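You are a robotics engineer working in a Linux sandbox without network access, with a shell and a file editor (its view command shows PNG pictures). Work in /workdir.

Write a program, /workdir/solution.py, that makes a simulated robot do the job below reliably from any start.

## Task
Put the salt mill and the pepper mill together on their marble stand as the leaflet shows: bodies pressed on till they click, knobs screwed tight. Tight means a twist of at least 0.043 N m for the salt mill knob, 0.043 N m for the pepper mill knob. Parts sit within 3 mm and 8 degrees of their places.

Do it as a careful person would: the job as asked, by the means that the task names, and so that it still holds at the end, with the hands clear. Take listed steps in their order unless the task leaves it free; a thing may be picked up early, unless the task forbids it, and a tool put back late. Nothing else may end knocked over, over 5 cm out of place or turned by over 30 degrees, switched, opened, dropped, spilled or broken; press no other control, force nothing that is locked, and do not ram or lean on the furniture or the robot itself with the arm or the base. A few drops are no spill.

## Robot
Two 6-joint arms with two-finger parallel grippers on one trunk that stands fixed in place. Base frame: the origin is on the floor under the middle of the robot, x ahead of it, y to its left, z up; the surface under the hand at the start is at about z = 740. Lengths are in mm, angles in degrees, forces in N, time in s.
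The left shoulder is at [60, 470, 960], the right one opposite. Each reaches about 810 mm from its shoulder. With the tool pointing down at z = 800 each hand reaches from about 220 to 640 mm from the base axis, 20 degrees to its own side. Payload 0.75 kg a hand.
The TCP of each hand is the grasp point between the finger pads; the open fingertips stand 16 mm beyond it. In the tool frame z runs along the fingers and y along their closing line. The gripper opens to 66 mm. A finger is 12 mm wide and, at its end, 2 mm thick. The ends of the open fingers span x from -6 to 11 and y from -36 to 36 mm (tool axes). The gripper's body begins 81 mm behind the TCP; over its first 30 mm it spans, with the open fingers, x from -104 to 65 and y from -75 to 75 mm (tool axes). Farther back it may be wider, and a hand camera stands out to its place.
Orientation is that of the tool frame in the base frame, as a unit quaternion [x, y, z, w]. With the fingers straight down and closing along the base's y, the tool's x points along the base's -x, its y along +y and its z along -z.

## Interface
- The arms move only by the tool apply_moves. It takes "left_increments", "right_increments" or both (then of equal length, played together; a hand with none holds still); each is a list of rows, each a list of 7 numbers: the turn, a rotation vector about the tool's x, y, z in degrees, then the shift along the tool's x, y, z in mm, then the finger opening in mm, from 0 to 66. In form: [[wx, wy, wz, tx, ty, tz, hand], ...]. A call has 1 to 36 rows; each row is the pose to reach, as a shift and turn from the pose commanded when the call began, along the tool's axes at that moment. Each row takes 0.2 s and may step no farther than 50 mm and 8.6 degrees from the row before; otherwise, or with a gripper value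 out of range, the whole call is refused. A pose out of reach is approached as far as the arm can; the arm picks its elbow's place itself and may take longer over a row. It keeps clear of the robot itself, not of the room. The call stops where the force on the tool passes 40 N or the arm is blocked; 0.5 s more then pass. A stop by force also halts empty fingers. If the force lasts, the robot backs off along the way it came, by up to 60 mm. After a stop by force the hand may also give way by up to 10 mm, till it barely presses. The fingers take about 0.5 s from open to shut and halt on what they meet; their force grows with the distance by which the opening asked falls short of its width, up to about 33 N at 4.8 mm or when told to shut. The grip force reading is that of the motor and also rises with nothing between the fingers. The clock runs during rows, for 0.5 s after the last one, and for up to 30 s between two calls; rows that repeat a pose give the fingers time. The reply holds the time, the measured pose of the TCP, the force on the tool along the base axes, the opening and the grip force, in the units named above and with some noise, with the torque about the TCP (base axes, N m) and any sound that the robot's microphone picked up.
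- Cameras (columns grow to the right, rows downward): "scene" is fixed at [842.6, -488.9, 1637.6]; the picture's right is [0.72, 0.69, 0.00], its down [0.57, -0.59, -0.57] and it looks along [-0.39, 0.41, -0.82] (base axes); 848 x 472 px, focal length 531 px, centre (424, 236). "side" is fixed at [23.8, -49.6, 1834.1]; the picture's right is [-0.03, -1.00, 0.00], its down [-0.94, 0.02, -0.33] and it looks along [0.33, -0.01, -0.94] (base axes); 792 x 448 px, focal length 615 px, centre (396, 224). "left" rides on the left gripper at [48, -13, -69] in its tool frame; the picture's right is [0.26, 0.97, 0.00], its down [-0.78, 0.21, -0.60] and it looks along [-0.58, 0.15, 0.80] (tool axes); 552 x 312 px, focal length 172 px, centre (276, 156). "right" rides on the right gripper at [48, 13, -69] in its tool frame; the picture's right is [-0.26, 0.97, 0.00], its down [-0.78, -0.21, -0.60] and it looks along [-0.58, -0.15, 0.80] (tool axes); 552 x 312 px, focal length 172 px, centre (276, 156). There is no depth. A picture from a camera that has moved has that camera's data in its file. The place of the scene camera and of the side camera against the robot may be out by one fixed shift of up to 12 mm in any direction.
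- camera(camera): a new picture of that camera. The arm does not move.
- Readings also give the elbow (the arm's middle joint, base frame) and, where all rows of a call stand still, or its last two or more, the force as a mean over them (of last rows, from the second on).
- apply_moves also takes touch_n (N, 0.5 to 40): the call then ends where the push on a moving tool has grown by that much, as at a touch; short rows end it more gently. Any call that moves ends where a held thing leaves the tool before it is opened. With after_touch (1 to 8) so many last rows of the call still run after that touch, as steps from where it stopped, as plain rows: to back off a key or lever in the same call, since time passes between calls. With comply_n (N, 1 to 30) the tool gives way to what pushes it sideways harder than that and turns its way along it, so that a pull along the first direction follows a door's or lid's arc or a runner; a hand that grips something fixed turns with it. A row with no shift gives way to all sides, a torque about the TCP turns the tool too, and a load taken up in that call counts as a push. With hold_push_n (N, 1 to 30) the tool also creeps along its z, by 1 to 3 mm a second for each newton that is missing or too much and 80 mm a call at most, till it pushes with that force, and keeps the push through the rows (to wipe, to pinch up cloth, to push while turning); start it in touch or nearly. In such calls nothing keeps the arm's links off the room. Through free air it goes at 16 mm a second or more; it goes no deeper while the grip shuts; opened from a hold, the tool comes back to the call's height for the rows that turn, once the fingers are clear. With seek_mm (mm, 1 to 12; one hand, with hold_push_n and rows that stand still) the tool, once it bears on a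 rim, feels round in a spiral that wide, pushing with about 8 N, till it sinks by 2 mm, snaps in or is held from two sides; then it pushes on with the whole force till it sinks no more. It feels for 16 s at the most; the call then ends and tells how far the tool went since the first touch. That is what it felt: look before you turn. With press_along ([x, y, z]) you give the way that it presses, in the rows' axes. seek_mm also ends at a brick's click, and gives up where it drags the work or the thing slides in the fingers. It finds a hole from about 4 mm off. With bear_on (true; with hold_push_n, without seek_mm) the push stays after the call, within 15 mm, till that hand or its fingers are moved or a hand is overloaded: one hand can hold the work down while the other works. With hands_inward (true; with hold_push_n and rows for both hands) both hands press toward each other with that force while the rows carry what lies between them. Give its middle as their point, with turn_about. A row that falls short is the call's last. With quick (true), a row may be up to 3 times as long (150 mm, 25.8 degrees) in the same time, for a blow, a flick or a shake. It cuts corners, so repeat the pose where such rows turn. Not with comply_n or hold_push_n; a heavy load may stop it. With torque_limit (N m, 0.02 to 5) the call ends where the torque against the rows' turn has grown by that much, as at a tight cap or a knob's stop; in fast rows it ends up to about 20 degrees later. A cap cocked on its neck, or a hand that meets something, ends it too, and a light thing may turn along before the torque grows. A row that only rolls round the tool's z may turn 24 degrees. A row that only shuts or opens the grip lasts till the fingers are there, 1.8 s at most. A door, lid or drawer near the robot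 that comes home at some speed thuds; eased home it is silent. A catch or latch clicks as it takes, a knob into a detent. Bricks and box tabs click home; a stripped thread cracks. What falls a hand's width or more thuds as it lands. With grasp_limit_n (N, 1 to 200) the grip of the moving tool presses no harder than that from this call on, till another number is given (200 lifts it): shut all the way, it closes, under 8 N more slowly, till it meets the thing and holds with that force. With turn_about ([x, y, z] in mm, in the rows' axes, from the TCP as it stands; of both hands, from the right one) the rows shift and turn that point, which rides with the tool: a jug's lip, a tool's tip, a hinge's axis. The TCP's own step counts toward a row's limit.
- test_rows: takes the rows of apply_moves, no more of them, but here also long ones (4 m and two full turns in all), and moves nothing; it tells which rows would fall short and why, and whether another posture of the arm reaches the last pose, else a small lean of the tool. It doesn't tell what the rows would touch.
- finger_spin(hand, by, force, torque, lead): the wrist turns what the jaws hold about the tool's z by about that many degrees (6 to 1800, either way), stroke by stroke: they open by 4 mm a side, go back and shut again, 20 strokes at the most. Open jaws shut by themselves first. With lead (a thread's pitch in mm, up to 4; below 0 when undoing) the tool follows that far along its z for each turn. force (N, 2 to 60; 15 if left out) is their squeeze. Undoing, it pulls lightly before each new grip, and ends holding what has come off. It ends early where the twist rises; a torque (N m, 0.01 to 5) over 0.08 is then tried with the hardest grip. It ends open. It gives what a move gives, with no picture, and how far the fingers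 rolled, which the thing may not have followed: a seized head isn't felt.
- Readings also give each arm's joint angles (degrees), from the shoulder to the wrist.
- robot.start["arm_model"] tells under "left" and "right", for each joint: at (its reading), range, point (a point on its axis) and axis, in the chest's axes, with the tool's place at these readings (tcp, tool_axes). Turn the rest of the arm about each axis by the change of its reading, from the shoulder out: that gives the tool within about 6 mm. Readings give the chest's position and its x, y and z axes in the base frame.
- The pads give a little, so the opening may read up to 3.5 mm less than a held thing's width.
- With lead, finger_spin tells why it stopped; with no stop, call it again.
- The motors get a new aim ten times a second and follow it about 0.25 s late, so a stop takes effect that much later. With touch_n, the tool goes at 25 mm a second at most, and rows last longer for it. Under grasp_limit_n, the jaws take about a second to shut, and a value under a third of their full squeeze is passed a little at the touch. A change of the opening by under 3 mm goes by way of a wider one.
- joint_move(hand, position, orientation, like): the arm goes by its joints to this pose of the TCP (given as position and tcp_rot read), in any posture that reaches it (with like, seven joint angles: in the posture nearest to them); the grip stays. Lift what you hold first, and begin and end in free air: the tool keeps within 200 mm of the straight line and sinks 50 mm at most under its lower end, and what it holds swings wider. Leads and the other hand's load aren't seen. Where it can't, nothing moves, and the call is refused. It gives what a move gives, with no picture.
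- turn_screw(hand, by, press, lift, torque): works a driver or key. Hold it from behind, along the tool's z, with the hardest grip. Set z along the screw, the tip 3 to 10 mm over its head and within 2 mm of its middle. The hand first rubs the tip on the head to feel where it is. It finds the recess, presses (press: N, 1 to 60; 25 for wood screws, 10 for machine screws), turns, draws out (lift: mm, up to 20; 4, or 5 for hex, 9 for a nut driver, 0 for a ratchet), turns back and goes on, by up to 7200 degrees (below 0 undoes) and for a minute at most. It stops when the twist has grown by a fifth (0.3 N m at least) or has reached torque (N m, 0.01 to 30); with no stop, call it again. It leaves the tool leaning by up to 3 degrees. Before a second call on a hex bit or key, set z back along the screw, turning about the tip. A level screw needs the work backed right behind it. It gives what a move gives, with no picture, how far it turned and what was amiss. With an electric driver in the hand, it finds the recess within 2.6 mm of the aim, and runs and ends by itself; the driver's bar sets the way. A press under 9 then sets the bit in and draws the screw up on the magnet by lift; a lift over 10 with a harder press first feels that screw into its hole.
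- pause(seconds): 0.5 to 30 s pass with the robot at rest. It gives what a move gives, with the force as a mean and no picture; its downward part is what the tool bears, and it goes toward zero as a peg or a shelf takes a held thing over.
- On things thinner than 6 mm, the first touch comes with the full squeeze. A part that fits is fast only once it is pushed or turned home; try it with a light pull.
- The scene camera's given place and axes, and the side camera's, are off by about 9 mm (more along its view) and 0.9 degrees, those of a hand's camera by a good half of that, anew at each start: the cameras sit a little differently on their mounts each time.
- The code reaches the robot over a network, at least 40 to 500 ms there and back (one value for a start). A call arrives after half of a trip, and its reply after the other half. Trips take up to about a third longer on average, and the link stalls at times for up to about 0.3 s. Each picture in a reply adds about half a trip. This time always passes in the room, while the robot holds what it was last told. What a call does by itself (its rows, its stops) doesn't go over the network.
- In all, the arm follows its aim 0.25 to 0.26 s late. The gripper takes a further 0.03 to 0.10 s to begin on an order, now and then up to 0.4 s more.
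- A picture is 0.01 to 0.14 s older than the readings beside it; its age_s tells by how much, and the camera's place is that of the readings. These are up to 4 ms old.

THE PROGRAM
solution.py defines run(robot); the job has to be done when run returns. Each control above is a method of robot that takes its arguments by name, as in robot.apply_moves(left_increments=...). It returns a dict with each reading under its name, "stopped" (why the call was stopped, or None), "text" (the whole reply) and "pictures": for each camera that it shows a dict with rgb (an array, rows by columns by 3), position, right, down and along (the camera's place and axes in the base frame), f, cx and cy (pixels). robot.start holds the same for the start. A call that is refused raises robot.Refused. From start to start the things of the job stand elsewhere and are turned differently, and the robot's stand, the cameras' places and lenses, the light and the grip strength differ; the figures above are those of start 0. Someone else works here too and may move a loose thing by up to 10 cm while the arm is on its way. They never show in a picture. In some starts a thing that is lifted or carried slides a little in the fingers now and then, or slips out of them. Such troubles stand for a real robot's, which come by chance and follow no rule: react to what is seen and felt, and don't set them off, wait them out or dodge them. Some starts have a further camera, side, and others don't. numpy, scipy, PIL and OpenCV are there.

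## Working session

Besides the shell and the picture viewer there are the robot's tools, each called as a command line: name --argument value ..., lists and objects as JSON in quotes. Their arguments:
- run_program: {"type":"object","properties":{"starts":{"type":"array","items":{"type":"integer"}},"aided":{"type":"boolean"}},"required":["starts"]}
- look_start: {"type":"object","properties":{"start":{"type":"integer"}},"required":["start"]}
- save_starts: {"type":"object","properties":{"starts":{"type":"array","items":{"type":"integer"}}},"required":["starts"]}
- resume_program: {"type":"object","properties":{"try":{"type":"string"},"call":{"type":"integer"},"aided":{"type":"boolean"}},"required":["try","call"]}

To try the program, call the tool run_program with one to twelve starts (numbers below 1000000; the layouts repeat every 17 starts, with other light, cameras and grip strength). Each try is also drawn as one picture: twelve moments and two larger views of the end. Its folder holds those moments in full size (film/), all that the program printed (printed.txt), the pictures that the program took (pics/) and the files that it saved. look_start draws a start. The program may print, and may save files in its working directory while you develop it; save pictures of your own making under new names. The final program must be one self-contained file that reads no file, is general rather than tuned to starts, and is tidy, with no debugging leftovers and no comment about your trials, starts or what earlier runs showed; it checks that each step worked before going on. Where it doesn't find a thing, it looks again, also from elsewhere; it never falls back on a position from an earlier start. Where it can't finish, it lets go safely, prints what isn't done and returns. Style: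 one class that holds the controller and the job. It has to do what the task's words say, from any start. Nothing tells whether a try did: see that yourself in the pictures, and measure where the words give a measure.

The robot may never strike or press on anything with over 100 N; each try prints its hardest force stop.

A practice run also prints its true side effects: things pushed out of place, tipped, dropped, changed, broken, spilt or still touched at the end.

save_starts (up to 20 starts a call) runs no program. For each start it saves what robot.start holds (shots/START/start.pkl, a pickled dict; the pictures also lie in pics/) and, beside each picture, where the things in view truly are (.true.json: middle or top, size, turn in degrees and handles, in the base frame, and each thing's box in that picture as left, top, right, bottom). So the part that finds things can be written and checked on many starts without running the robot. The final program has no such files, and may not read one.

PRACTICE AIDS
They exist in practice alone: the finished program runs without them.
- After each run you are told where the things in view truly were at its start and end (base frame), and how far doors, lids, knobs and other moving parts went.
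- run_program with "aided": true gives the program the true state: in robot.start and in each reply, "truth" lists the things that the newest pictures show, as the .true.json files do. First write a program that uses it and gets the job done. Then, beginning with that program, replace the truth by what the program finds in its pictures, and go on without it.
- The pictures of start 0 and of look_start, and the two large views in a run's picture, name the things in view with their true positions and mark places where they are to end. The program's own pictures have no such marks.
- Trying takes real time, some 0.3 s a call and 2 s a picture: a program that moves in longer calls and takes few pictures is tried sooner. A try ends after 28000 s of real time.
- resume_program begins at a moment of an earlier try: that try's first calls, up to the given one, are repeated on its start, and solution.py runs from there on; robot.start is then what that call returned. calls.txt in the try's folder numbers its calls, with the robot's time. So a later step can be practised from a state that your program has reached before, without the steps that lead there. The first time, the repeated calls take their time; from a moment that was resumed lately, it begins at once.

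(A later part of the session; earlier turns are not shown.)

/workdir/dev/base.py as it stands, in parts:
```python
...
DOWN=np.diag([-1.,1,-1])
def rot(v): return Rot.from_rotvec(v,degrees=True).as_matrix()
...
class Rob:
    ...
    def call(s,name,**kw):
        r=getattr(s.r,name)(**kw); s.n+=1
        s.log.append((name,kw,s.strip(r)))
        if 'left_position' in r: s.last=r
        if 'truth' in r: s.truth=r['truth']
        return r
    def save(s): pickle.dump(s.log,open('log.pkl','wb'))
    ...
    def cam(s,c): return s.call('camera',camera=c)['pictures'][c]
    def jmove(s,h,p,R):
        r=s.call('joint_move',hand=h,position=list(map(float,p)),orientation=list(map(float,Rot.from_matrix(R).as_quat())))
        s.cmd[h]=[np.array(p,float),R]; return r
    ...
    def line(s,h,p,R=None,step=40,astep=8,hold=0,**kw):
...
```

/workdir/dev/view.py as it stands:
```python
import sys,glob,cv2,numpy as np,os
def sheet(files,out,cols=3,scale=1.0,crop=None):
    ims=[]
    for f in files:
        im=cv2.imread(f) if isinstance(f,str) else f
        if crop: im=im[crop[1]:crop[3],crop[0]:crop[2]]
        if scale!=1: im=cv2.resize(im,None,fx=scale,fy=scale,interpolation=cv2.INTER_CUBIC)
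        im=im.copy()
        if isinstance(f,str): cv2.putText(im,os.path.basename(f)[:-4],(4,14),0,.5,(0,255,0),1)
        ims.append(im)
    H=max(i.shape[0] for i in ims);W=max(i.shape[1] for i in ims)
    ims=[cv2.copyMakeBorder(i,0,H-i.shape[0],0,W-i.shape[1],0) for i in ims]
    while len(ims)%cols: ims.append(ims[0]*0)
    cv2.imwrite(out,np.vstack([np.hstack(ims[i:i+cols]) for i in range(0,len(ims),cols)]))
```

View /workdir/v/a.png

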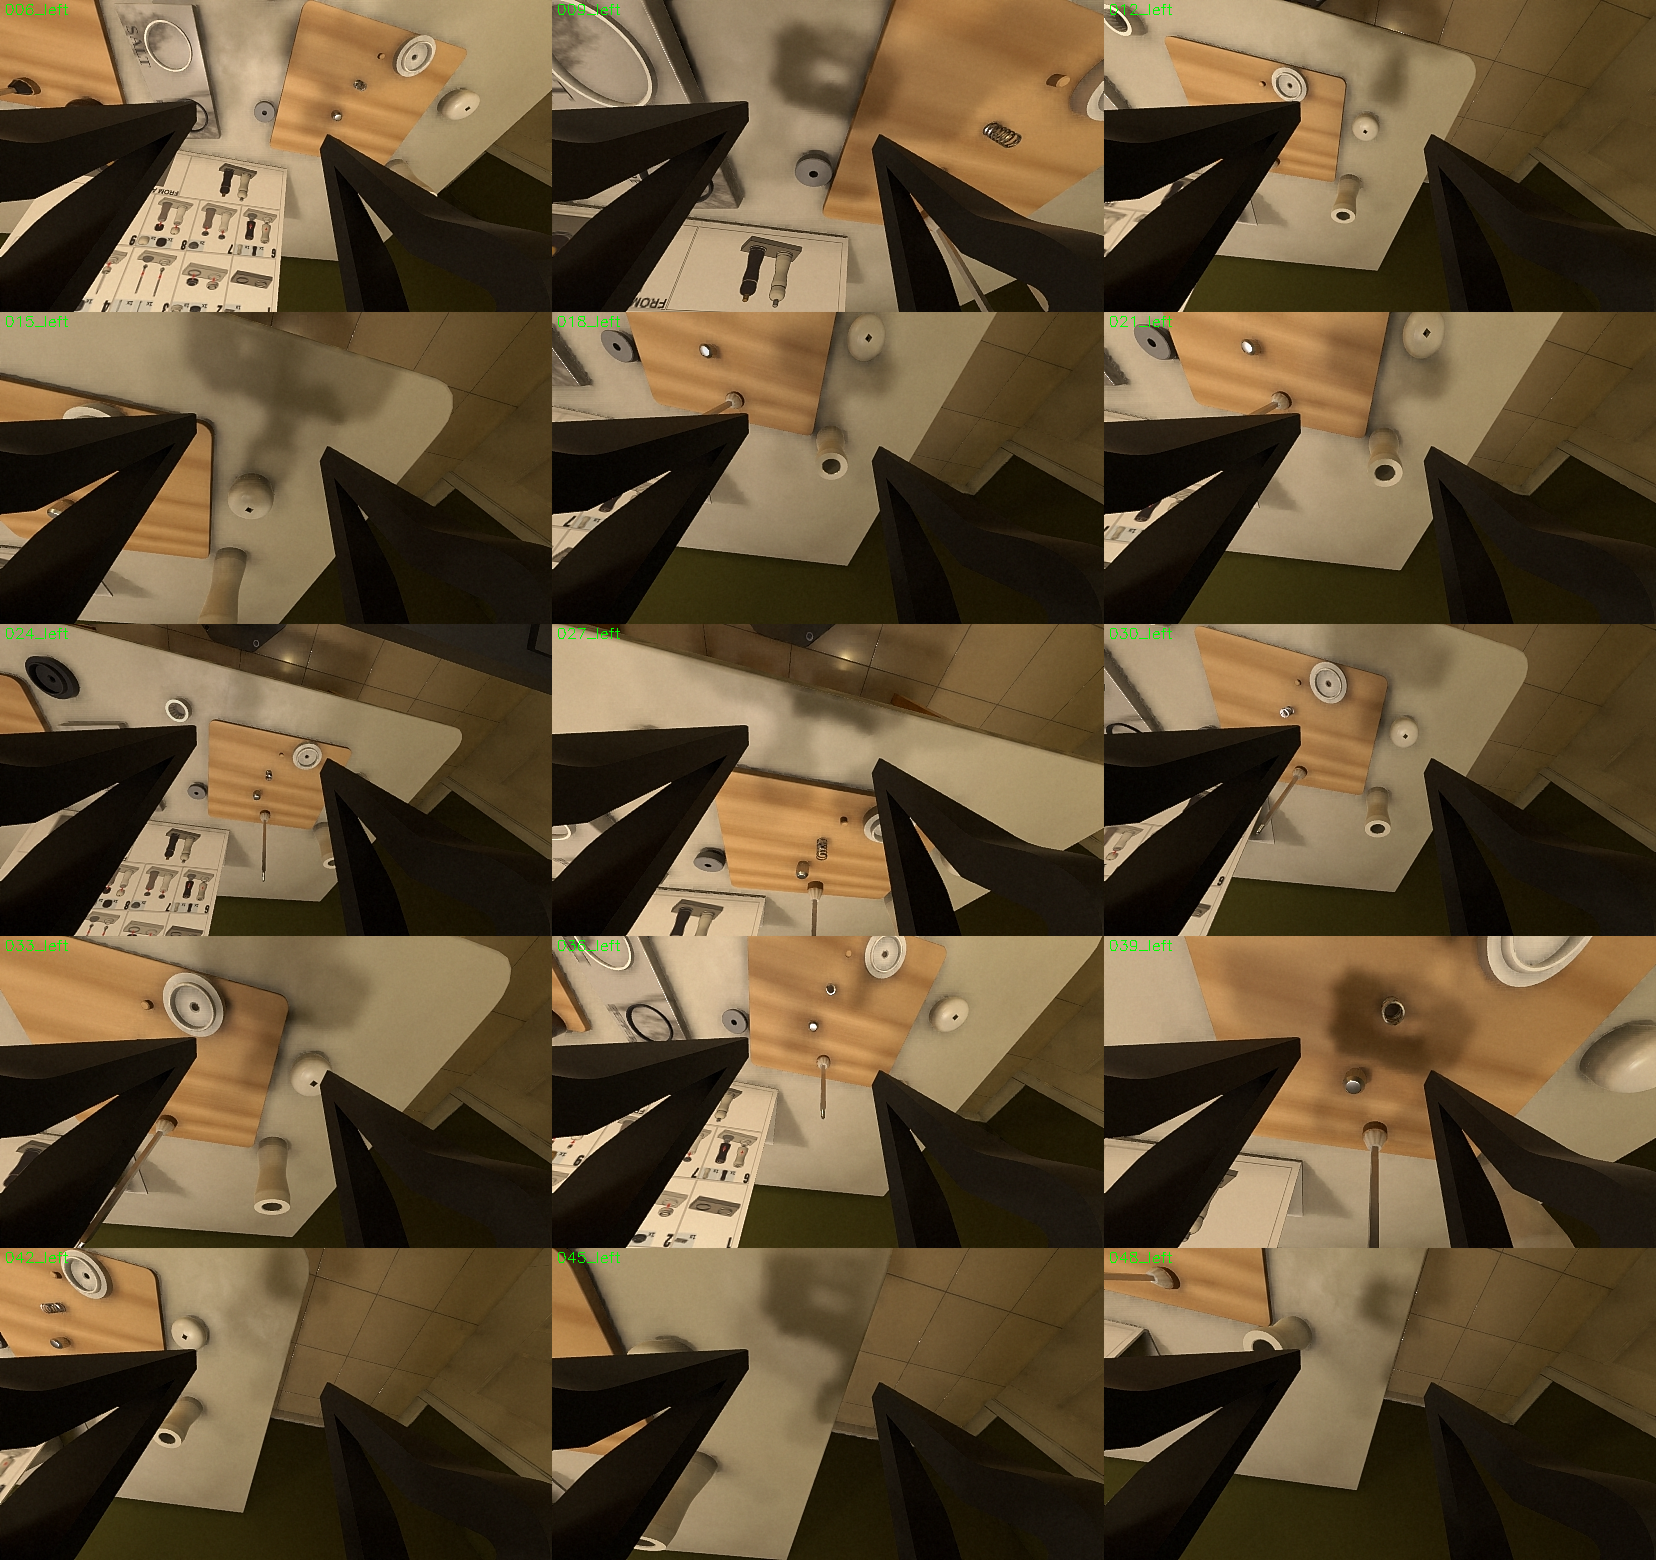

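```bash
cd /workdir; python3 -c "
import pickle,numpy as np
L=pickle.load(open('runs/006_start0/log.pkl','rb'))
for i,(n,kw,r) in enumerate(L[:14]):
    if 'left_position' in r: print(i,n,np.round(kw['left_increments'][-1],1) if 'left_increments' in kw else kw.get('position'),r['left_position'],r['left_tcp_rot'],r['left_joint angles'],r['stopped'], [k for k in r if k not in L[0][2]])
print(L[5][2]['text'])
"
```

```text
0 start None [350.3, 34.0, 993.1] [0.004, 1.0, 0.008, -0.004] [56.4, 37.3, 0.0, 47.0, 0.0, 96.9, 56.0] None []
1 joint_move [200.0, 600.0, 1080.0] [200.1, 600.7, 1077.6] [0.0, 1.0, -0.004, -0.004] [-42.9, -31.2, 0.0, 115.5, -0.1, 96.4, -43.0] None []
2 joint_move [200.0, -600.0, 1080.0] [200.0, 600.5, 1077.5] [0.0, 1.0, -0.004, -0.004] [-42.9, -31.2, 0.0, 115.5, -0.1, 96.4, -43.0] None []
5 apply_moves [   0.    0.    0. -282. -681.  100.   66.] [425.8, 51.8, 991.8] [0.002, 1.0, 0.008, -0.006] [48.8, 54.8, 0.0, 14.2, 0.0, 112.2, 48.6] None ['left hand out of reach, approached as far as the arm can', "left joints allow a turn about the tool's z of"]
7 apply_moves [  0.   0.   0.   0.   0. 172.  66.] [426.1, 51.3, 823.1] [0.001, 1.0, 0.005, -0.003] [48.9, 50.7, 0.0, 54.9, 0.0, 75.1, 48.7] None ['left_mean force', 'right_mean force', "left joints allow a turn about the tool's z of"]
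9 apply_moves [   0.    0.    0.    0.    0. -172.   66.] [425.6, 49.8, 990.0] [0.0, 1.0, 0.006, -0.005] [49.0, 55.4, 0.0, 13.4, 0.0, 112.1, 48.9] None ["left joints allow a turn about the tool's z of"]
10 apply_moves [  0.   0.   0. 120. 351.   0.  66.] [307.0, 399.5, 994.6] [0.0, 1.0, 0.003, -0.008] [16.0, -17.2, 0.0, 120.7, 0.0, 77.4, 15.9] None ["left joints allow a turn about the tool's z of"]
12 apply_moves [  0.   0.   0.   0.   0. 165.  66.] [307.6, 401.3, 833.7] [0.001, 1.0, 0.001, -0.003] [15.5, 0.2, 0.0, 138.7, 0.0, 41.4, 15.4] None ['left_mean force', 'right_mean force', "left joints allow a turn about the tool's z of"]
time_s: 9.0
left_position: [425.8, 51.8, 991.8]
left_tcp_rot: [0.002, 1.0, 0.008, -0.006]
left_wrist_force: [-4.5, 5.1, 0.2]
left_moment: [-0.12, -0.23, 0.01]
left_grip_width: 66.1
left_finger_force: 0.0
left_joint angles: [48.8, 54.8, 0.0, 14.2, 0.0, 112.2, 48.6]
left_elbow: [244.0, 260.0, 1084.1]
left hand out of reach, approached as far as the arm can: row 16 (row 16: the arm is stretched; short by 26.0 mm and 0.0 degrees)
right_position: [201.2, -600.8, 1077.5]
right_tcp_rot: [0.0, 1.0, 0.004, -0.003]
right_wrist_force: [5.3, -3.4, 3.1]
right_moment: [-0.12, -0.16, -0.03]
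right_grip_width: 66.1
right_finger_force: 0.1
right_joint angles: [-42.8, -31.1, 0.0, 115.4, 0.0, 96.3, -42.8]
right_elbow: [-15.8, -398.9, 1248.2]
left joints allow a turn about the tool's z of: [220.0, -120.0]
chest position: [-0.1, 0.0, 960.0]
chest axes: [[1.0, 0.0, 0.0], [0.0, 1.0, 0.0], [0.0, 0.0, 1.0]]
```

```bash
cd /workdir
cat >> dev/base.py <<'E'
SH={'left':np.array([60,470,960.]),'right':np.array([60,-470,960.])}
def tool(az,tilt):
    return rot([0,0,az])@rot([0,-tilt,0])@DOWN
def azim(h,p): d=np.array(p[:2])-SH[h][:2]; return np.degrees(np.arctan2(d[1],d[0]))
def reach(h,p,R): return np.linalg.norm(np.array(p)-199.7*R[:,2]-SH[h])
def boxpts(x,y,z,st=15):
    return np.array(np.meshgrid(*[np.linspace(a,b,int((b-a)/st)+2) for a,b in (x,y,z)])).reshape(3,-1).T
GP=np.vstack([boxpts((-35,35),(-75,75),(-111,-81)),boxpts((-104,-35),(-25,25),(-125,-81)),boxpts((35,65),(-28,28),(-100,-55)),boxpts((-35,35),(-35,35),(-230,-111))]+
   [boxpts((-6-(16-z)*.27,11+(16-z)*.27),(s*39-6,s*39+6),(z,z)) for z in range(-80,17,12) for s in (1,-1)])
def clearance(T,p,R):
    P=GP@R.T+p; c=(P[:,2]-752).min()
    for t in T:
        r=max(t['size'][:2])/2 if t['tilt']<45 else max(t['size'])/2
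        d=np.linalg.norm(P[:,:2]-t['centre'][:2],axis=1)-r
        c=min(c,np.maximum(d,P[:,2]-t['foot_top_z'][1]).min())
    c=min(c,(600+(P[:,2]-740)*.4-P[:,0]).min())
    return c
E
cat > solution.py <<'E'
import sys; sys.path.insert(0,'/workdir/dev')
from base import *
def run(robot):
    t0=time.time()
    b=Rob(robot); rng=np.random.default_rng(int(robot.start['left_position'][0]*10))
    park={'left':[200,600,1080],'right':[200,-600,1080]}
    for h in park: b.jmove(h,park[h],DOWN)
    b.cam('scene'); b.cam('side')
    T=list(b.truth)
    for h,sg in (('left',1),('right',-1)):
        b.line(h,[350,470*sg,1050],DOWN)
        l=[t for t in T if t['centre'][1]*sg>0 or 'stand' in t['name']]
        l.sort(key=lambda t:-t['centre'][1]*sg)
        for t in l:
            c=np.array(t['centre']); best=None
            if 'shaft' in t['name']: c[2]=rng.choice([770,890])
            want=rng.uniform(10,55)
            for i in range(300):
                az=azim(h,c)+rng.uniform(-45,45); tl=np.clip(want+rng.normal()*10,0,60); R=tool(az,tl); d=rng.uniform(20,130)
                p=c-R@np.array([-.58,.15*sg,.8])*d+[0,0,5]
                top=np.array([p[0],p[1],1010])
                if reach(h,top,R)>590 or reach(h,p,R)>590 or reach(h,p,R)<260: continue
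                if best and d>best[0]: continue
                if min(clearance(T,p+[0,0,z],R) for z in (-12,30,60,100,150))<10: continue
                best=(d,p,R,top)
            if best is None: continue
            d,p,R,top=best
            b.line(h,top,R,hold=1); b.cam(h)
            b.line(h,p,R,step=30,hold=2); b.cam(h)
            b.line(h,top,R)
        b.line(h,[350,400*sg,1050],DOWN); b.jmove(h,park[h],DOWN)
    b.save()
    print(t0%10000,time.time()-t0)
E
```

```text
(no output)
```

run_program --starts '[0,3,10,11]' --aided true

```text
start 0: the program ran to its end; ended at 137 s after 95 calls; force stops 0; side effects: none; picture: runs/007_start0/film.png
truly, at the start (base frame, mm): marble mill stand middle [482.0, -81.0, 751.0], turned 13.0 degrees; salt mill foot middle [362.0, 270.0, 761.0], turned 146.0 degrees; salt mill shaft middle [536.0, 223.0, 831.0], turned -90.0 degrees; salt burr ring middle [330.0, 41.0, 749.0], turned 53.0 degrees; mill spring middle [417.0, 208.0, 763.0], turned -153.0 degrees; mill bush middle [499.0, 65.0, 748.0], turned -45.0 degrees; salt mill top middle [410.0, 405.0, 757.0], turned -112.0 degrees; pepper mill foot middle [325.0, -133.0, 749.0], turned -13.0 degrees; pepper mill shaft middle [536.0, -313.0, 831.0], turned -90.0 degrees; pepper burr ring middle [357.0, -275.0, 761.0], turned 36.0 degrees; mill spring middle [533.0, -465.0, 751.0], turned -47.0 degrees; mill bush middle [451.0, -399.0, 760.0], turned 152.0 degrees; pepper mill top middle [561.0, -228.0, 769.0], turned -18.0 degrees; salt mill body middle [575.0, 394.0, 790.0], turned -20.0 degrees; salt mill knob middle [474.0, 193.0, 762.0], turned 158.0 degrees; pepper mill body middle [456.0, -493.0, 790.0], turned -56.0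 degrees
truly, at the end (base frame, mm): marble mill stand middle [482.0, -81.0, 751.0], turned 13.0 degrees; salt mill foot middle [362.0, 270.0, 761.0], turned 146.0 degrees; salt mill shaft middle [536.0, 223.0, 831.0], turned -90.0 degrees; salt burr ring middle [330.0, 41.0, 749.0], turned 53.0 degrees; mill spring middle [417.0, 208.0, 763.0], turned -153.0 degrees; mill bush middle [499.0, 65.0, 748.0], turned -45.0 degrees; salt mill top middle [410.0, 405.0, 757.0], turned -112.0 degrees; pepper mill foot middle [325.0, -133.0, 749.0], turned -13.0 degrees; pepper mill shaft middle [536.0, -313.0, 831.0], turned -90.0 degrees; pepper burr ring middle [357.0, -275.0, 761.0], turned 36.0 degrees; mill spring middle [533.0, -465.0, 751.0], turned -47.0 degrees; mill bush middle [451.0, -399.0, 760.0], turned 152.0 degrees; pepper mill top middle [561.0, -228.0, 769.0], turned -18.0 degrees; salt mill body middle [575.0, 394.0, 790.0], turned -20.0 degrees; salt mill knob middle [474.0, 193.0, 762.0], turned 158.0 degrees; pepper mill body middle [456.0, -493.0, 790.0], turned -56.0 degrees
2212.852344274521 88.62922239303589

start 3: the program ran to its end; ended at 134 s after 85 calls; force stops 0; side effects: none; picture: runs/007_start3/film.png
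truly, at the start (base frame, mm): marble mill stand middle [404.0, -59.0, 751.0], turned 179.0 degrees; salt mill foot middle [531.0, 45.0, 749.0], turned -168.0 degrees; salt mill shaft middle [536.0, 223.0, 831.0], turned -90.0 degrees; salt burr ring middle [635.0, 269.0, 749.0], turned -12.0 degrees; mill spring middle [308.0, 41.0, 751.0], turned -85.0 degrees; mill bush middle [408.0, 266.0, 760.0], turned 163.0 degrees; salt mill top middle [322.0, 380.0, 757.0], turned -67.0 degrees; pepper mill foot middle [358.0, -197.0, 761.0], turned 13.0 degrees; pepper mill shaft middle [536.0, -313.0, 831.0], turned -90.0 degrees; pepper burr ring middle [317.0, -352.0, 749.0], turned 87.0 degrees; mill spring middle [544.0, -172.0, 751.0], turned 45.0 degrees; mill bush middle [410.0, 37.0, 748.0], turned 25.0 degrees; pepper mill top middle [403.0, -346.0, 769.0], turned 77.0 degrees; salt mill body middle [550.0, 446.0, 766.0], turned 8.0 degrees; salt mill knob middle [534.0, -51.0, 750.0], turned 8.0 degrees; pepper mill body middle [651.0, -472.0, 766.0], turned 69.0 degrees
truly, at the end (base frame, mm): marble mill stand middle [353.0, -78.0, 751.0], turned 179.0 degrees; salt mill foot middle [531.0, 45.0, 749.0], turned -168.0 degrees; salt mill shaft middle [536.0, 223.0, 831.0], turned -90.0 degrees; salt burr ring middle [635.0, 269.0, 749.0], turned -12.0 degrees; mill spring middle [308.0, 41.0, 751.0], turned -85.0 degrees; mill bush middle [408.0, 266.0, 760.0], turned 163.0 degrees; salt mill top middle [322.0, 380.0, 757.0], turned -67.0 degrees; pepper mill foot middle [358.0, -197.0, 761.0], turned 13.0 degrees; pepper mill shaft middle [536.0, -313.0, 831.0], turned -90.0 degrees; pepper burr ring middle [317.0, -352.0, 749.0], turned 87.0 degrees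; mill spring middle [544.0, -172.0, 751.0], turned 45.0 degrees; mill bush middle [410.0, 37.0, 748.0], turned 25.0 degrees; pepper mill top middle [403.0, -346.0, 769.0], turned 77.0 degrees; salt mill body middle [550.0, 446.0, 766.0], turned 8.0 degrees; salt mill knob middle [534.0, -51.0, 750.0], turned 8.0 degrees; pepper mill body middle [651.0, -472.0, 766.0], turned 69.0 degrees
2213.5660271644592 85.20500540733337

start 10: the program ran to its end; ended at 120 s after 85 calls; force stops 0; side effects: none; picture: runs/007_start10/film.png
truly, at the start (base frame, mm): marble mill stand middle [477.0, -42.0, 751.0], turned -99.0 degrees; salt mill foot middle [343.0, -1.0, 749.0], turned -108.0 degrees; salt mill shaft middle [536.0, 223.0, 831.0], turned -90.0 degrees; salt burr ring middle [401.0, 104.0, 761.0], turned 117.0 degrees; mill spring middle [283.0, 173.0, 751.0], turned -168.0 degrees; mill bush middle [589.0, 350.0, 750.0], turned -40.0 degrees; salt mill top middle [349.0, 340.0, 769.0], turned -156.0 degrees; pepper mill foot middle [342.0, -106.0, 749.0], turned 56.0 degrees; pepper mill shaft middle [536.0, -313.0, 831.0], turned -90.0 degrees; pepper burr ring middle [596.0, -379.0, 757.0], turned 92.0 degrees; mill spring middle [294.0, -332.0, 751.0], turned -74.0 degrees; mill bush middle [588.0, 22.0, 748.0], turned 10.0 degrees; pepper mill top middle [308.0, -445.0, 757.0], turned 111.0 degrees; salt mill body middle [510.0, 391.0, 790.0], turned 24.0 degrees; salt mill knob middle [443.0, 309.0, 762.0], turned -88.0 degrees; pepper mill body middle [450.0, -222.0, 802.0], turned 42.0 degrees
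truly, at the end (base frame, mm): marble mill stand middle [477.0, -42.0, 751.0], turned -99.0 degrees; salt mill foot middle [343.0, -1.0, 749.0], turned -108.0 degrees; salt mill shaft middle [536.0, 223.0, 831.0], turned -90.0 degrees; salt burr ring middle [401.0, 104.0, 761.0], turned 117.0 degrees; mill spring middle [283.0, 173.0, 751.0], turned -168.0 degrees; mill bush middle [589.0, 350.0, 750.0], turned -40.0 degrees; salt mill top middle [349.0, 340.0, 769.0], turned -156.0 degrees; pepper mill foot middle [342.0, -106.0, 749.0], turned 56.0 degrees; pepper mill shaft middle [536.0, -313.0, 831.0], turned -90.0 degrees; pepper burr ring middle [596.0, -379.0, 757.0], turned 92.0 degrees; mill spring middle [294.0, -332.0, 751.0], turned -74.0 degrees; mill bush middle [588.0, 22.0, 748.0], turned 10.0 degrees; pepper mill top middle [308.0, -445.0, 757.0], turned 111.0 degrees; salt mill body middle [510.0, 391.0, 790.0], turned 24.0 degrees; salt mill knob middle [443.0, 309.0, 762.0], turned -88.0 degrees; pepper mill body middle [450.0, -222.0, 802.0], turned 42.0 degrees
2214.0905890464783 78.71417617797852

start 11: the program ran to its end; ended at 118 s after 80 calls; force stops 0; side effects: none; picture: runs/007_start11/film.png
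truly, at the start (base frame, mm): marble mill stand middle [395.0, 55.0, 751.0], turned -41.0 degrees; salt mill foot middle [309.0, 219.0, 761.0], turned 61.0 degrees; salt mill shaft middle [486.0, 323.0, 831.0], turned -90.0 degrees; salt burr ring middle [286.0, 296.0, 761.0], turned 92.0 degrees; mill spring middle [416.0, 456.0, 763.0], turned -10.0 degrees; mill bush middle [272.0, 428.0, 754.0], turned -55.0 degrees; salt mill top middle [408.0, 299.0, 769.0], turned 102.0 degrees; pepper mill foot middle [428.0, -224.0, 761.0], turned -11.0 degrees; pepper mill shaft middle [486.0, -213.0, 831.0], turned -90.0 degrees; pepper burr ring middle [352.0, -342.0, 761.0], turned 161.0 degrees; mill spring middle [402.0, -366.0, 746.0], turned -15.0 degrees; mill bush middle [502.0, -105.0, 760.0], turned 85.0 degrees; pepper mill top middle [284.0, -357.0, 763.0], turned 59.0 degrees; salt mill body middle [580.0, 359.0, 790.0], turned -61.0 degrees; salt mill knob middle [332.0, 406.0, 762.0], turned -57.0 degrees; pepper mill body middle [578.0, -276.0, 790.0], turned -170.0 degrees
truly, at the end (base frame, mm): marble mill stand middle [395.0, 55.0, 751.0], turned -41.0 degrees; salt mill foot middle [309.0, 219.0, 761.0], turned 61.0 degrees; salt mill shaft middle [486.0, 323.0, 831.0], turned -90.0 degrees; salt burr ring middle [286.0, 296.0, 761.0], turned 92.0 degrees; mill spring middle [416.0, 456.0, 763.0], turned -10.0 degrees; mill bush middle [272.0, 428.0, 754.0], turned -55.0 degrees; salt mill top middle [408.0, 299.0, 769.0], turned 102.0 degrees; pepper mill foot middle [428.0, -224.0, 761.0], turned -11.0 degrees; pepper mill shaft middle [486.0, -213.0, 831.0], turned -90.0 degrees; pepper burr ring middle [352.0, -342.0, 761.0], turned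 161.0 degrees; mill spring middle [402.0, -366.0, 746.0], turned -15.0 degrees; mill bush middle [502.0, -105.0, 760.0], turned 85.0 degrees; pepper mill top middle [284.0, -357.0, 763.0], turned 59.0 degrees; salt mill body middle [580.0, 359.0, 790.0], turned -61.0 degrees; salt mill knob middle [332.0, 406.0, 762.0], turned -57.0 degrees; pepper mill body middle [578.0, -276.0, 790.0], turned -170.0 degrees
2217.1161637306213 72.90455770492554
```

```bash
cd /workdir/dev
cat > data.py <<'E'
import pickle,glob,cv2,numpy as np,json,os
def load(run):
    """list of (call no, cam name, pic dict with rgb, last reading, truth)"""
    L=pickle.load(open(f'/workdir/runs/{run}/log.pkl','rb')); out=[]; last=None
    for i,(n,kw,r) in enumerate(L):
        if 'left_position' in r: last=r
        for c,p in r['pictures'].items():
            p=dict(p); p['rgb']=cv2.imread(f'/workdir/runs/{run}/pics/{i:03d}_{c}.png')[:,:,::-1].copy()
            out.append((i,c,p,last,r.get('truth')))
    return out
def proj(p,X):
    d=np.asarray(X,float)-p['position']; z=d@p['along']
    return np.stack([p['cx']+p['f']*(d@p['right'])/z,p['cy']+p['f']*(d@p['down'])/z],-1),z
E
python3 -c "
from view import *
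from data import *
import collections
by=collections.defaultdict(list)
for run in ['007_start0','007_start3','007_start10','007_start11']:
    for i,c,p,l,T in load(run):
        if c not in('left','right'): continue
        for t in T:
            u,z=proj(p,t['centre'])
            if 0<z<190 and 200<u[0]<352 and 60<u[1]<230:
                r=int(max(t['size'][0]*.75,t['size'][2]*.6,22)*172/z)
                im=cv2.getRectSubPix(p['rgb'][:,:,::-1].copy(),(2*r,2*r),(float(round(u[0]))+.5,float(round(u[1]))+.5))
                im=cv2.resize(im,(300,300),interpolation=cv2.INTER_CUBIC)[::-1,::-1].copy()
                im=(255*(im/255.)**.7).astype(np.uint8)
                cv2.putText(im,f'{run[9:]}:{i} {z:.0f} '+t['name'][:14],(2,12),0,.45,(0,255,0),1)
                by[t['name'].split()[-1]].append((z,im))
ims=[]
for k in ['foot','ring','spring','bush','top','knob']:
    l=sorted(by[k],key=lambda x:x[0])[:6]; ims+=[x[1] for x in l]+[l[0][1]*0]*(6-len(l))
sheet(ims,'../v/a.png',cols=6)
"
```

```text
[ WARN:0@0.112] global loadsave.cpp:275 findDecoder imread_('/workdir/runs/007_start0/pics/009_left.png'): can't open/read file: check file path/integrity
Traceback (most recent call last):
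  File "<string>", line 7, in <module>
    for i,c,p,l,T in load(run):
                     ~~~~^^^^^
  File "/workdir/dev/data.py", line 8, in load
    p=dict(p); p['rgb']=cv2.imread(f'/workdir/runs/{run}/pics/{i:03d}_{c}.png')[:,:,::-1].copy()
                        ~~~~~~~~~~~~~~~~~~~~~~~~~~~~~~~~~~~~~~~~~~~~~~~~~~~~~~~^^^^^^^^^^
TypeError: 'NoneType' object is not subscriptable
```

View /workdir/v/a.png

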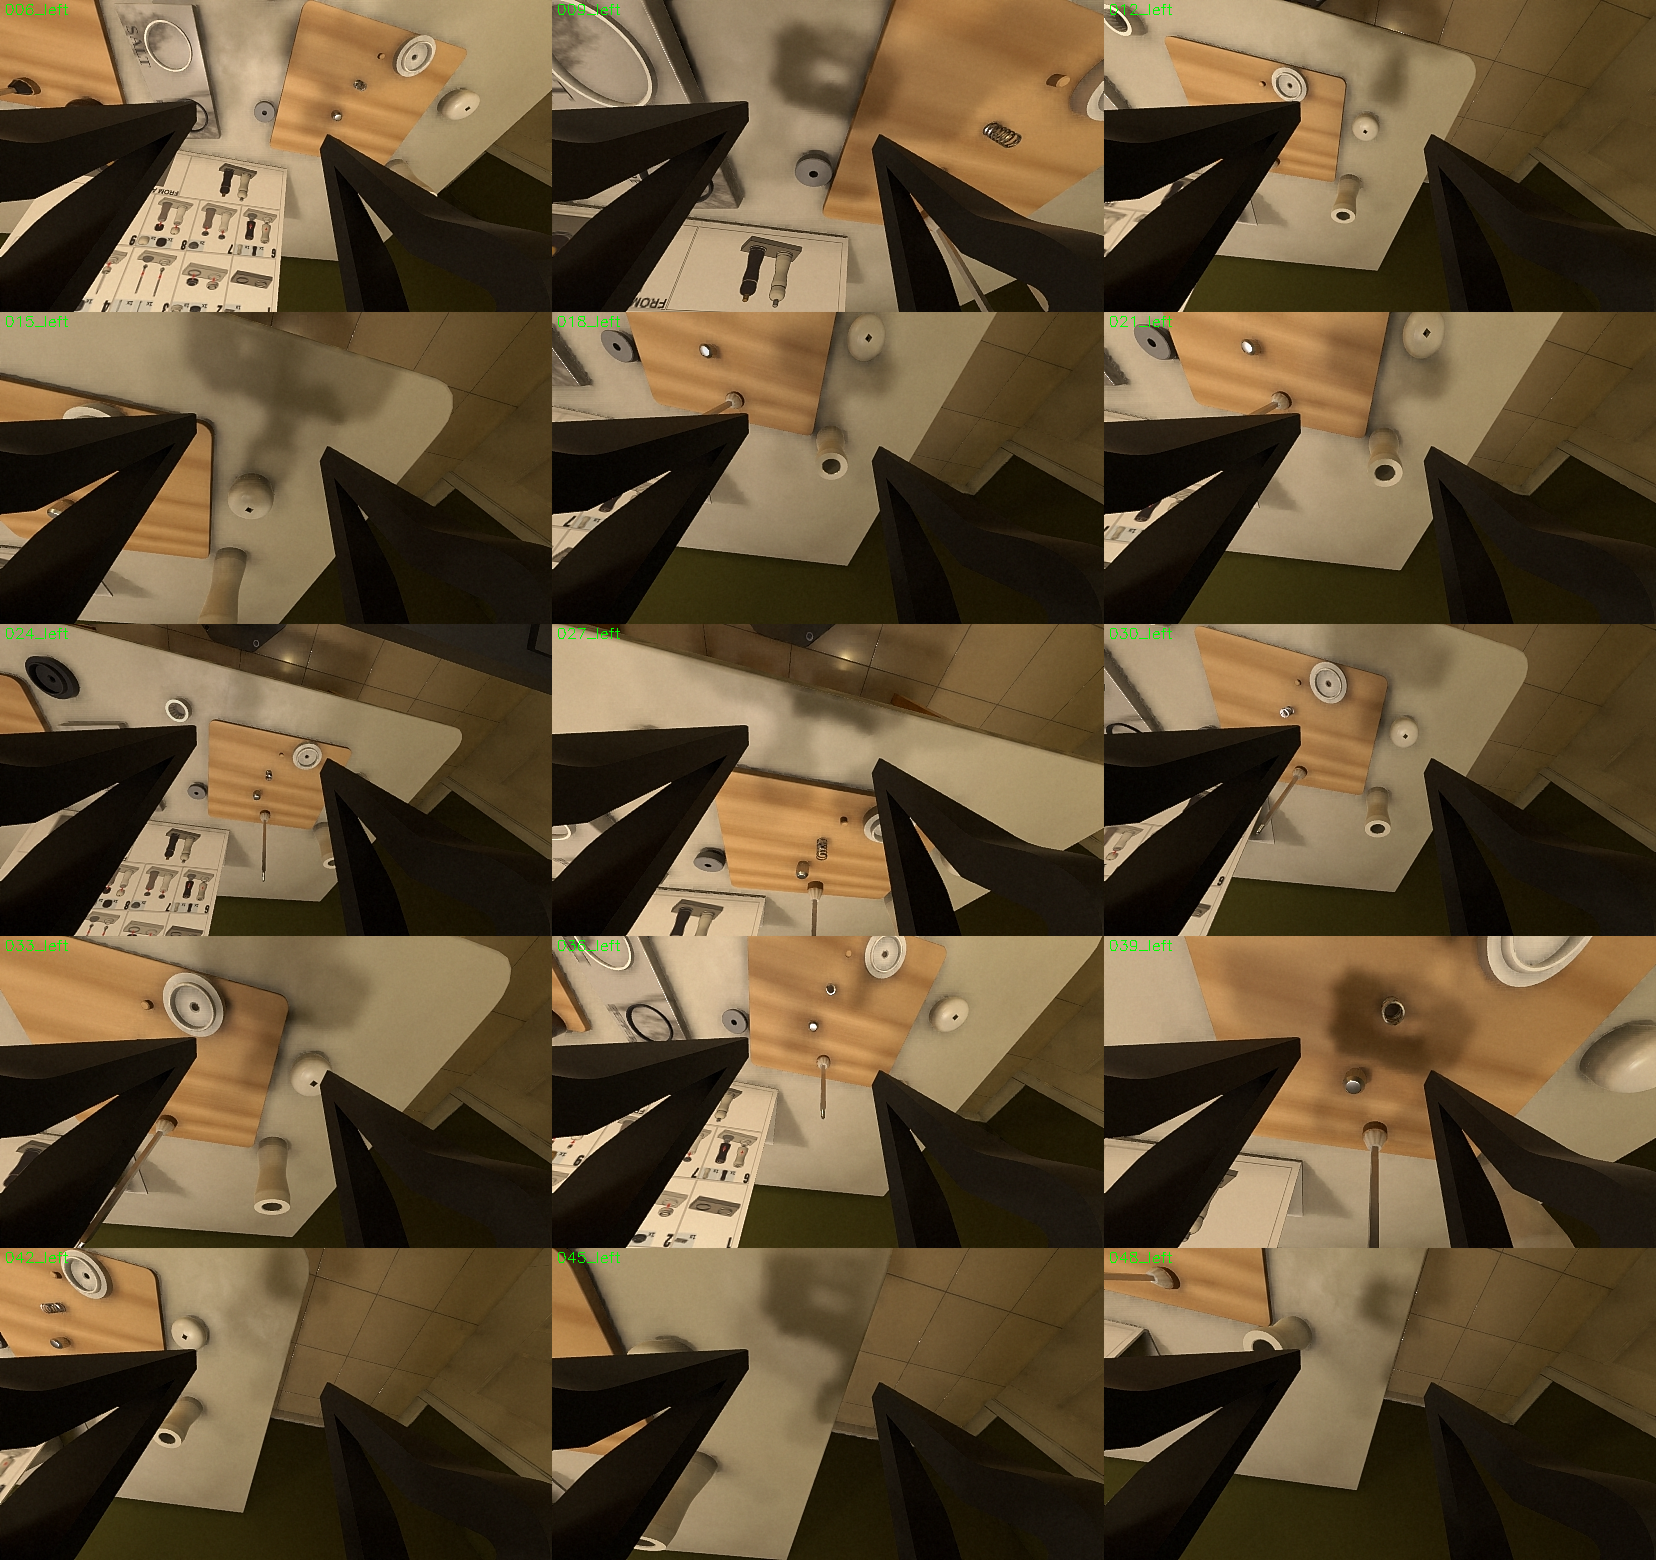

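```bash
cd /workdir; ls runs/007_start0/pics | grep png | tr '\n' ' '; grep -c camera runs/007_start0/calls.txt; df -h /workdir | tail -1; du -sh runs
```

```text
000_left.png 000_right.png 000_scene.png 000_side.png 003_scene.png 004_side.png 007_left.png 010_left.png 013_left.png 016_left.png 019_left.png 022_left.png 025_left.png 028_left.png 031_left.png 034_left.png 037_left.png 040_left.png 043_left.png 046_left.png 049_left.png 052_left.png 055_left.png 058_left.png 065_right.png 068_right.png 072_right.png 074_right.png 078_right.png 080_right.png 084_right.png 086_right.png 090_right.png 092_right.png 096_right.png 098_right.png 102_right.png 104_right.png 108_right.png 110_right.png 36
/dev/vda        252G  1.6G   80G   2% /
93M	runs
```

```bash
cd /workdir/dev; python3 - <<'E'
s=open('data.py').read()
s=s.replace("last=None\n","last=None\n    F={c:sorted(glob.glob(f'/workdir/runs/{run}/pics/*_{c}.png'),key=lambda f:int(os.path.basename(f).split('_')[0])) for c in ('left','right','scene','side')}\n",1)
s=s.replace("cv2.imread(f'/workdir/runs/{run}/pics/{i:03d}_{c}.png')","cv2.imread(F[c].pop(0))")
open('data.py','w').write(s)
E
cat > crops.py <<'E'
from view import *
from data import *
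import collections
by=collections.defaultdict(list)
for run in ['007_start0','007_start3','007_start10','007_start11']:
    for i,c,p,l,T in load(run):
        if c not in('left','right'): continue
        for t in T:
            u,z=proj(p,t['centre'])
            if 0<z<190 and 200<u[0]<352 and 60<u[1]<230:
                r=int(max(t['size'][0]*.75,t['size'][2]*.6,22)*172/z)
                im=cv2.getRectSubPix(p['rgb'][:,:,::-1].copy(),(2*r,2*r),(float(round(u[0]))+.5,float(round(u[1]))+.5))
                im=cv2.resize(im,(260,260),interpolation=cv2.INTER_CUBIC)[::-1,::-1].copy()
                im=(255*(im/255.)**.7).astype(np.uint8)
                cv2.putText(im,f'{run[9:]}:{i} {z:.0f} '+t['name'][:14],(2,12),0,.45,(0,255,0),1)
                by[t['name'].split()[-1]].append((z,im))
ims=[]
for k in ['foot','ring','spring','bush','top','knob']:
    l=sorted(by[k],key=lambda x:x[0])[:6]; ims+=[x[1] for x in l]+[l[0][1]*0]*(6-len(l))
sheet(ims,'../v/b.png',cols=6)
E
python3 crops.py && echo ok
```

```text
ok
```

View /workdir/v/b.png

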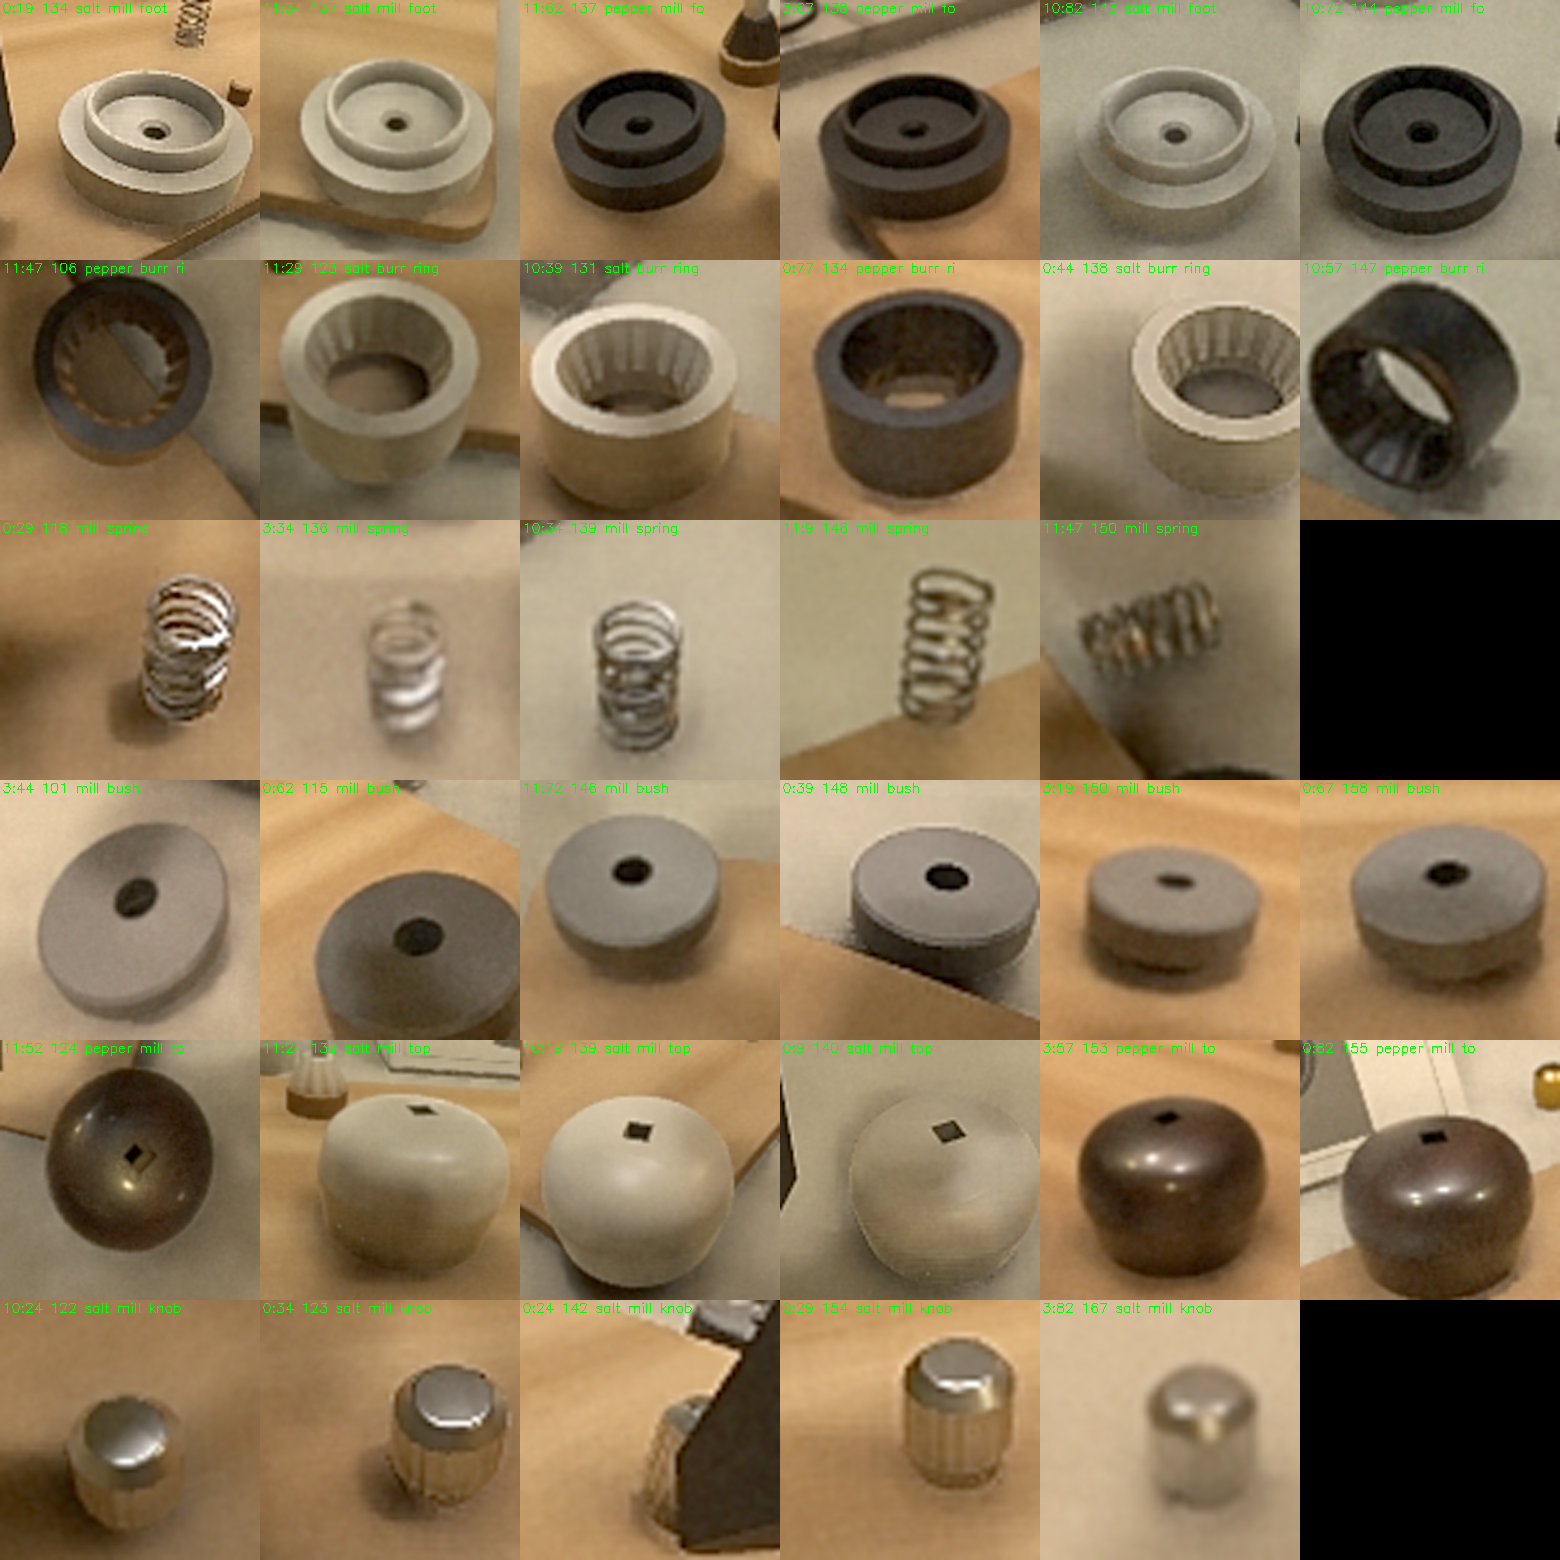

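```bash
cd /workdir/dev; cat > crops2.py <<'E'
from view import *
from data import *
import collections
by=collections.defaultdict(list)
for run in ['007_start0','007_start3','007_start10','007_start11']:
    for i,c,p,l,T in load(run):
        if c not in('left','right'): continue
        for t in T:
            k=t['name'].split()[-1]; x=np.array(t['centre'])
            for kk,dz,rr in {'body':[('body',0,70)],'shaft':[('cone',-62,28),('tip',62,28)]}.get(k,[]):
              u,z=proj(p,x+[0,0,dz])
              if 0<z<260 and 170<u[0]<382 and 40<u[1]<260:
                r=int(rr*172/z)
                im=cv2.getRectSubPix(p['rgb'][:,:,::-1].copy(),(2*r,2*r),(float(round(u[0]))+.5,float(round(u[1]))+.5))
                im=cv2.resize(im,(300,300),interpolation=cv2.INTER_CUBIC)[::-1,::-1].copy()
                im=(255*(im/255.)**.7).astype(np.uint8)
                cv2.putText(im,f'{run[9:]}:{i} {z:.0f} '+t['name'][:14],(2,12),0,.45,(0,255,0),1)
                by[kk].append((z,im))
ims=[]
for k,n in [('body',10),('cone',5),('tip',5)]:
    l=sorted(by[k],key=lambda x:x[0])[:n]; ims+=[x[1] for x in l]+[l[0][1]*0]*(n-len(l))
sheet(ims,'../v/b.png',cols=5)
E
python3 crops2.py && echo ok
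```

```text
ok
```

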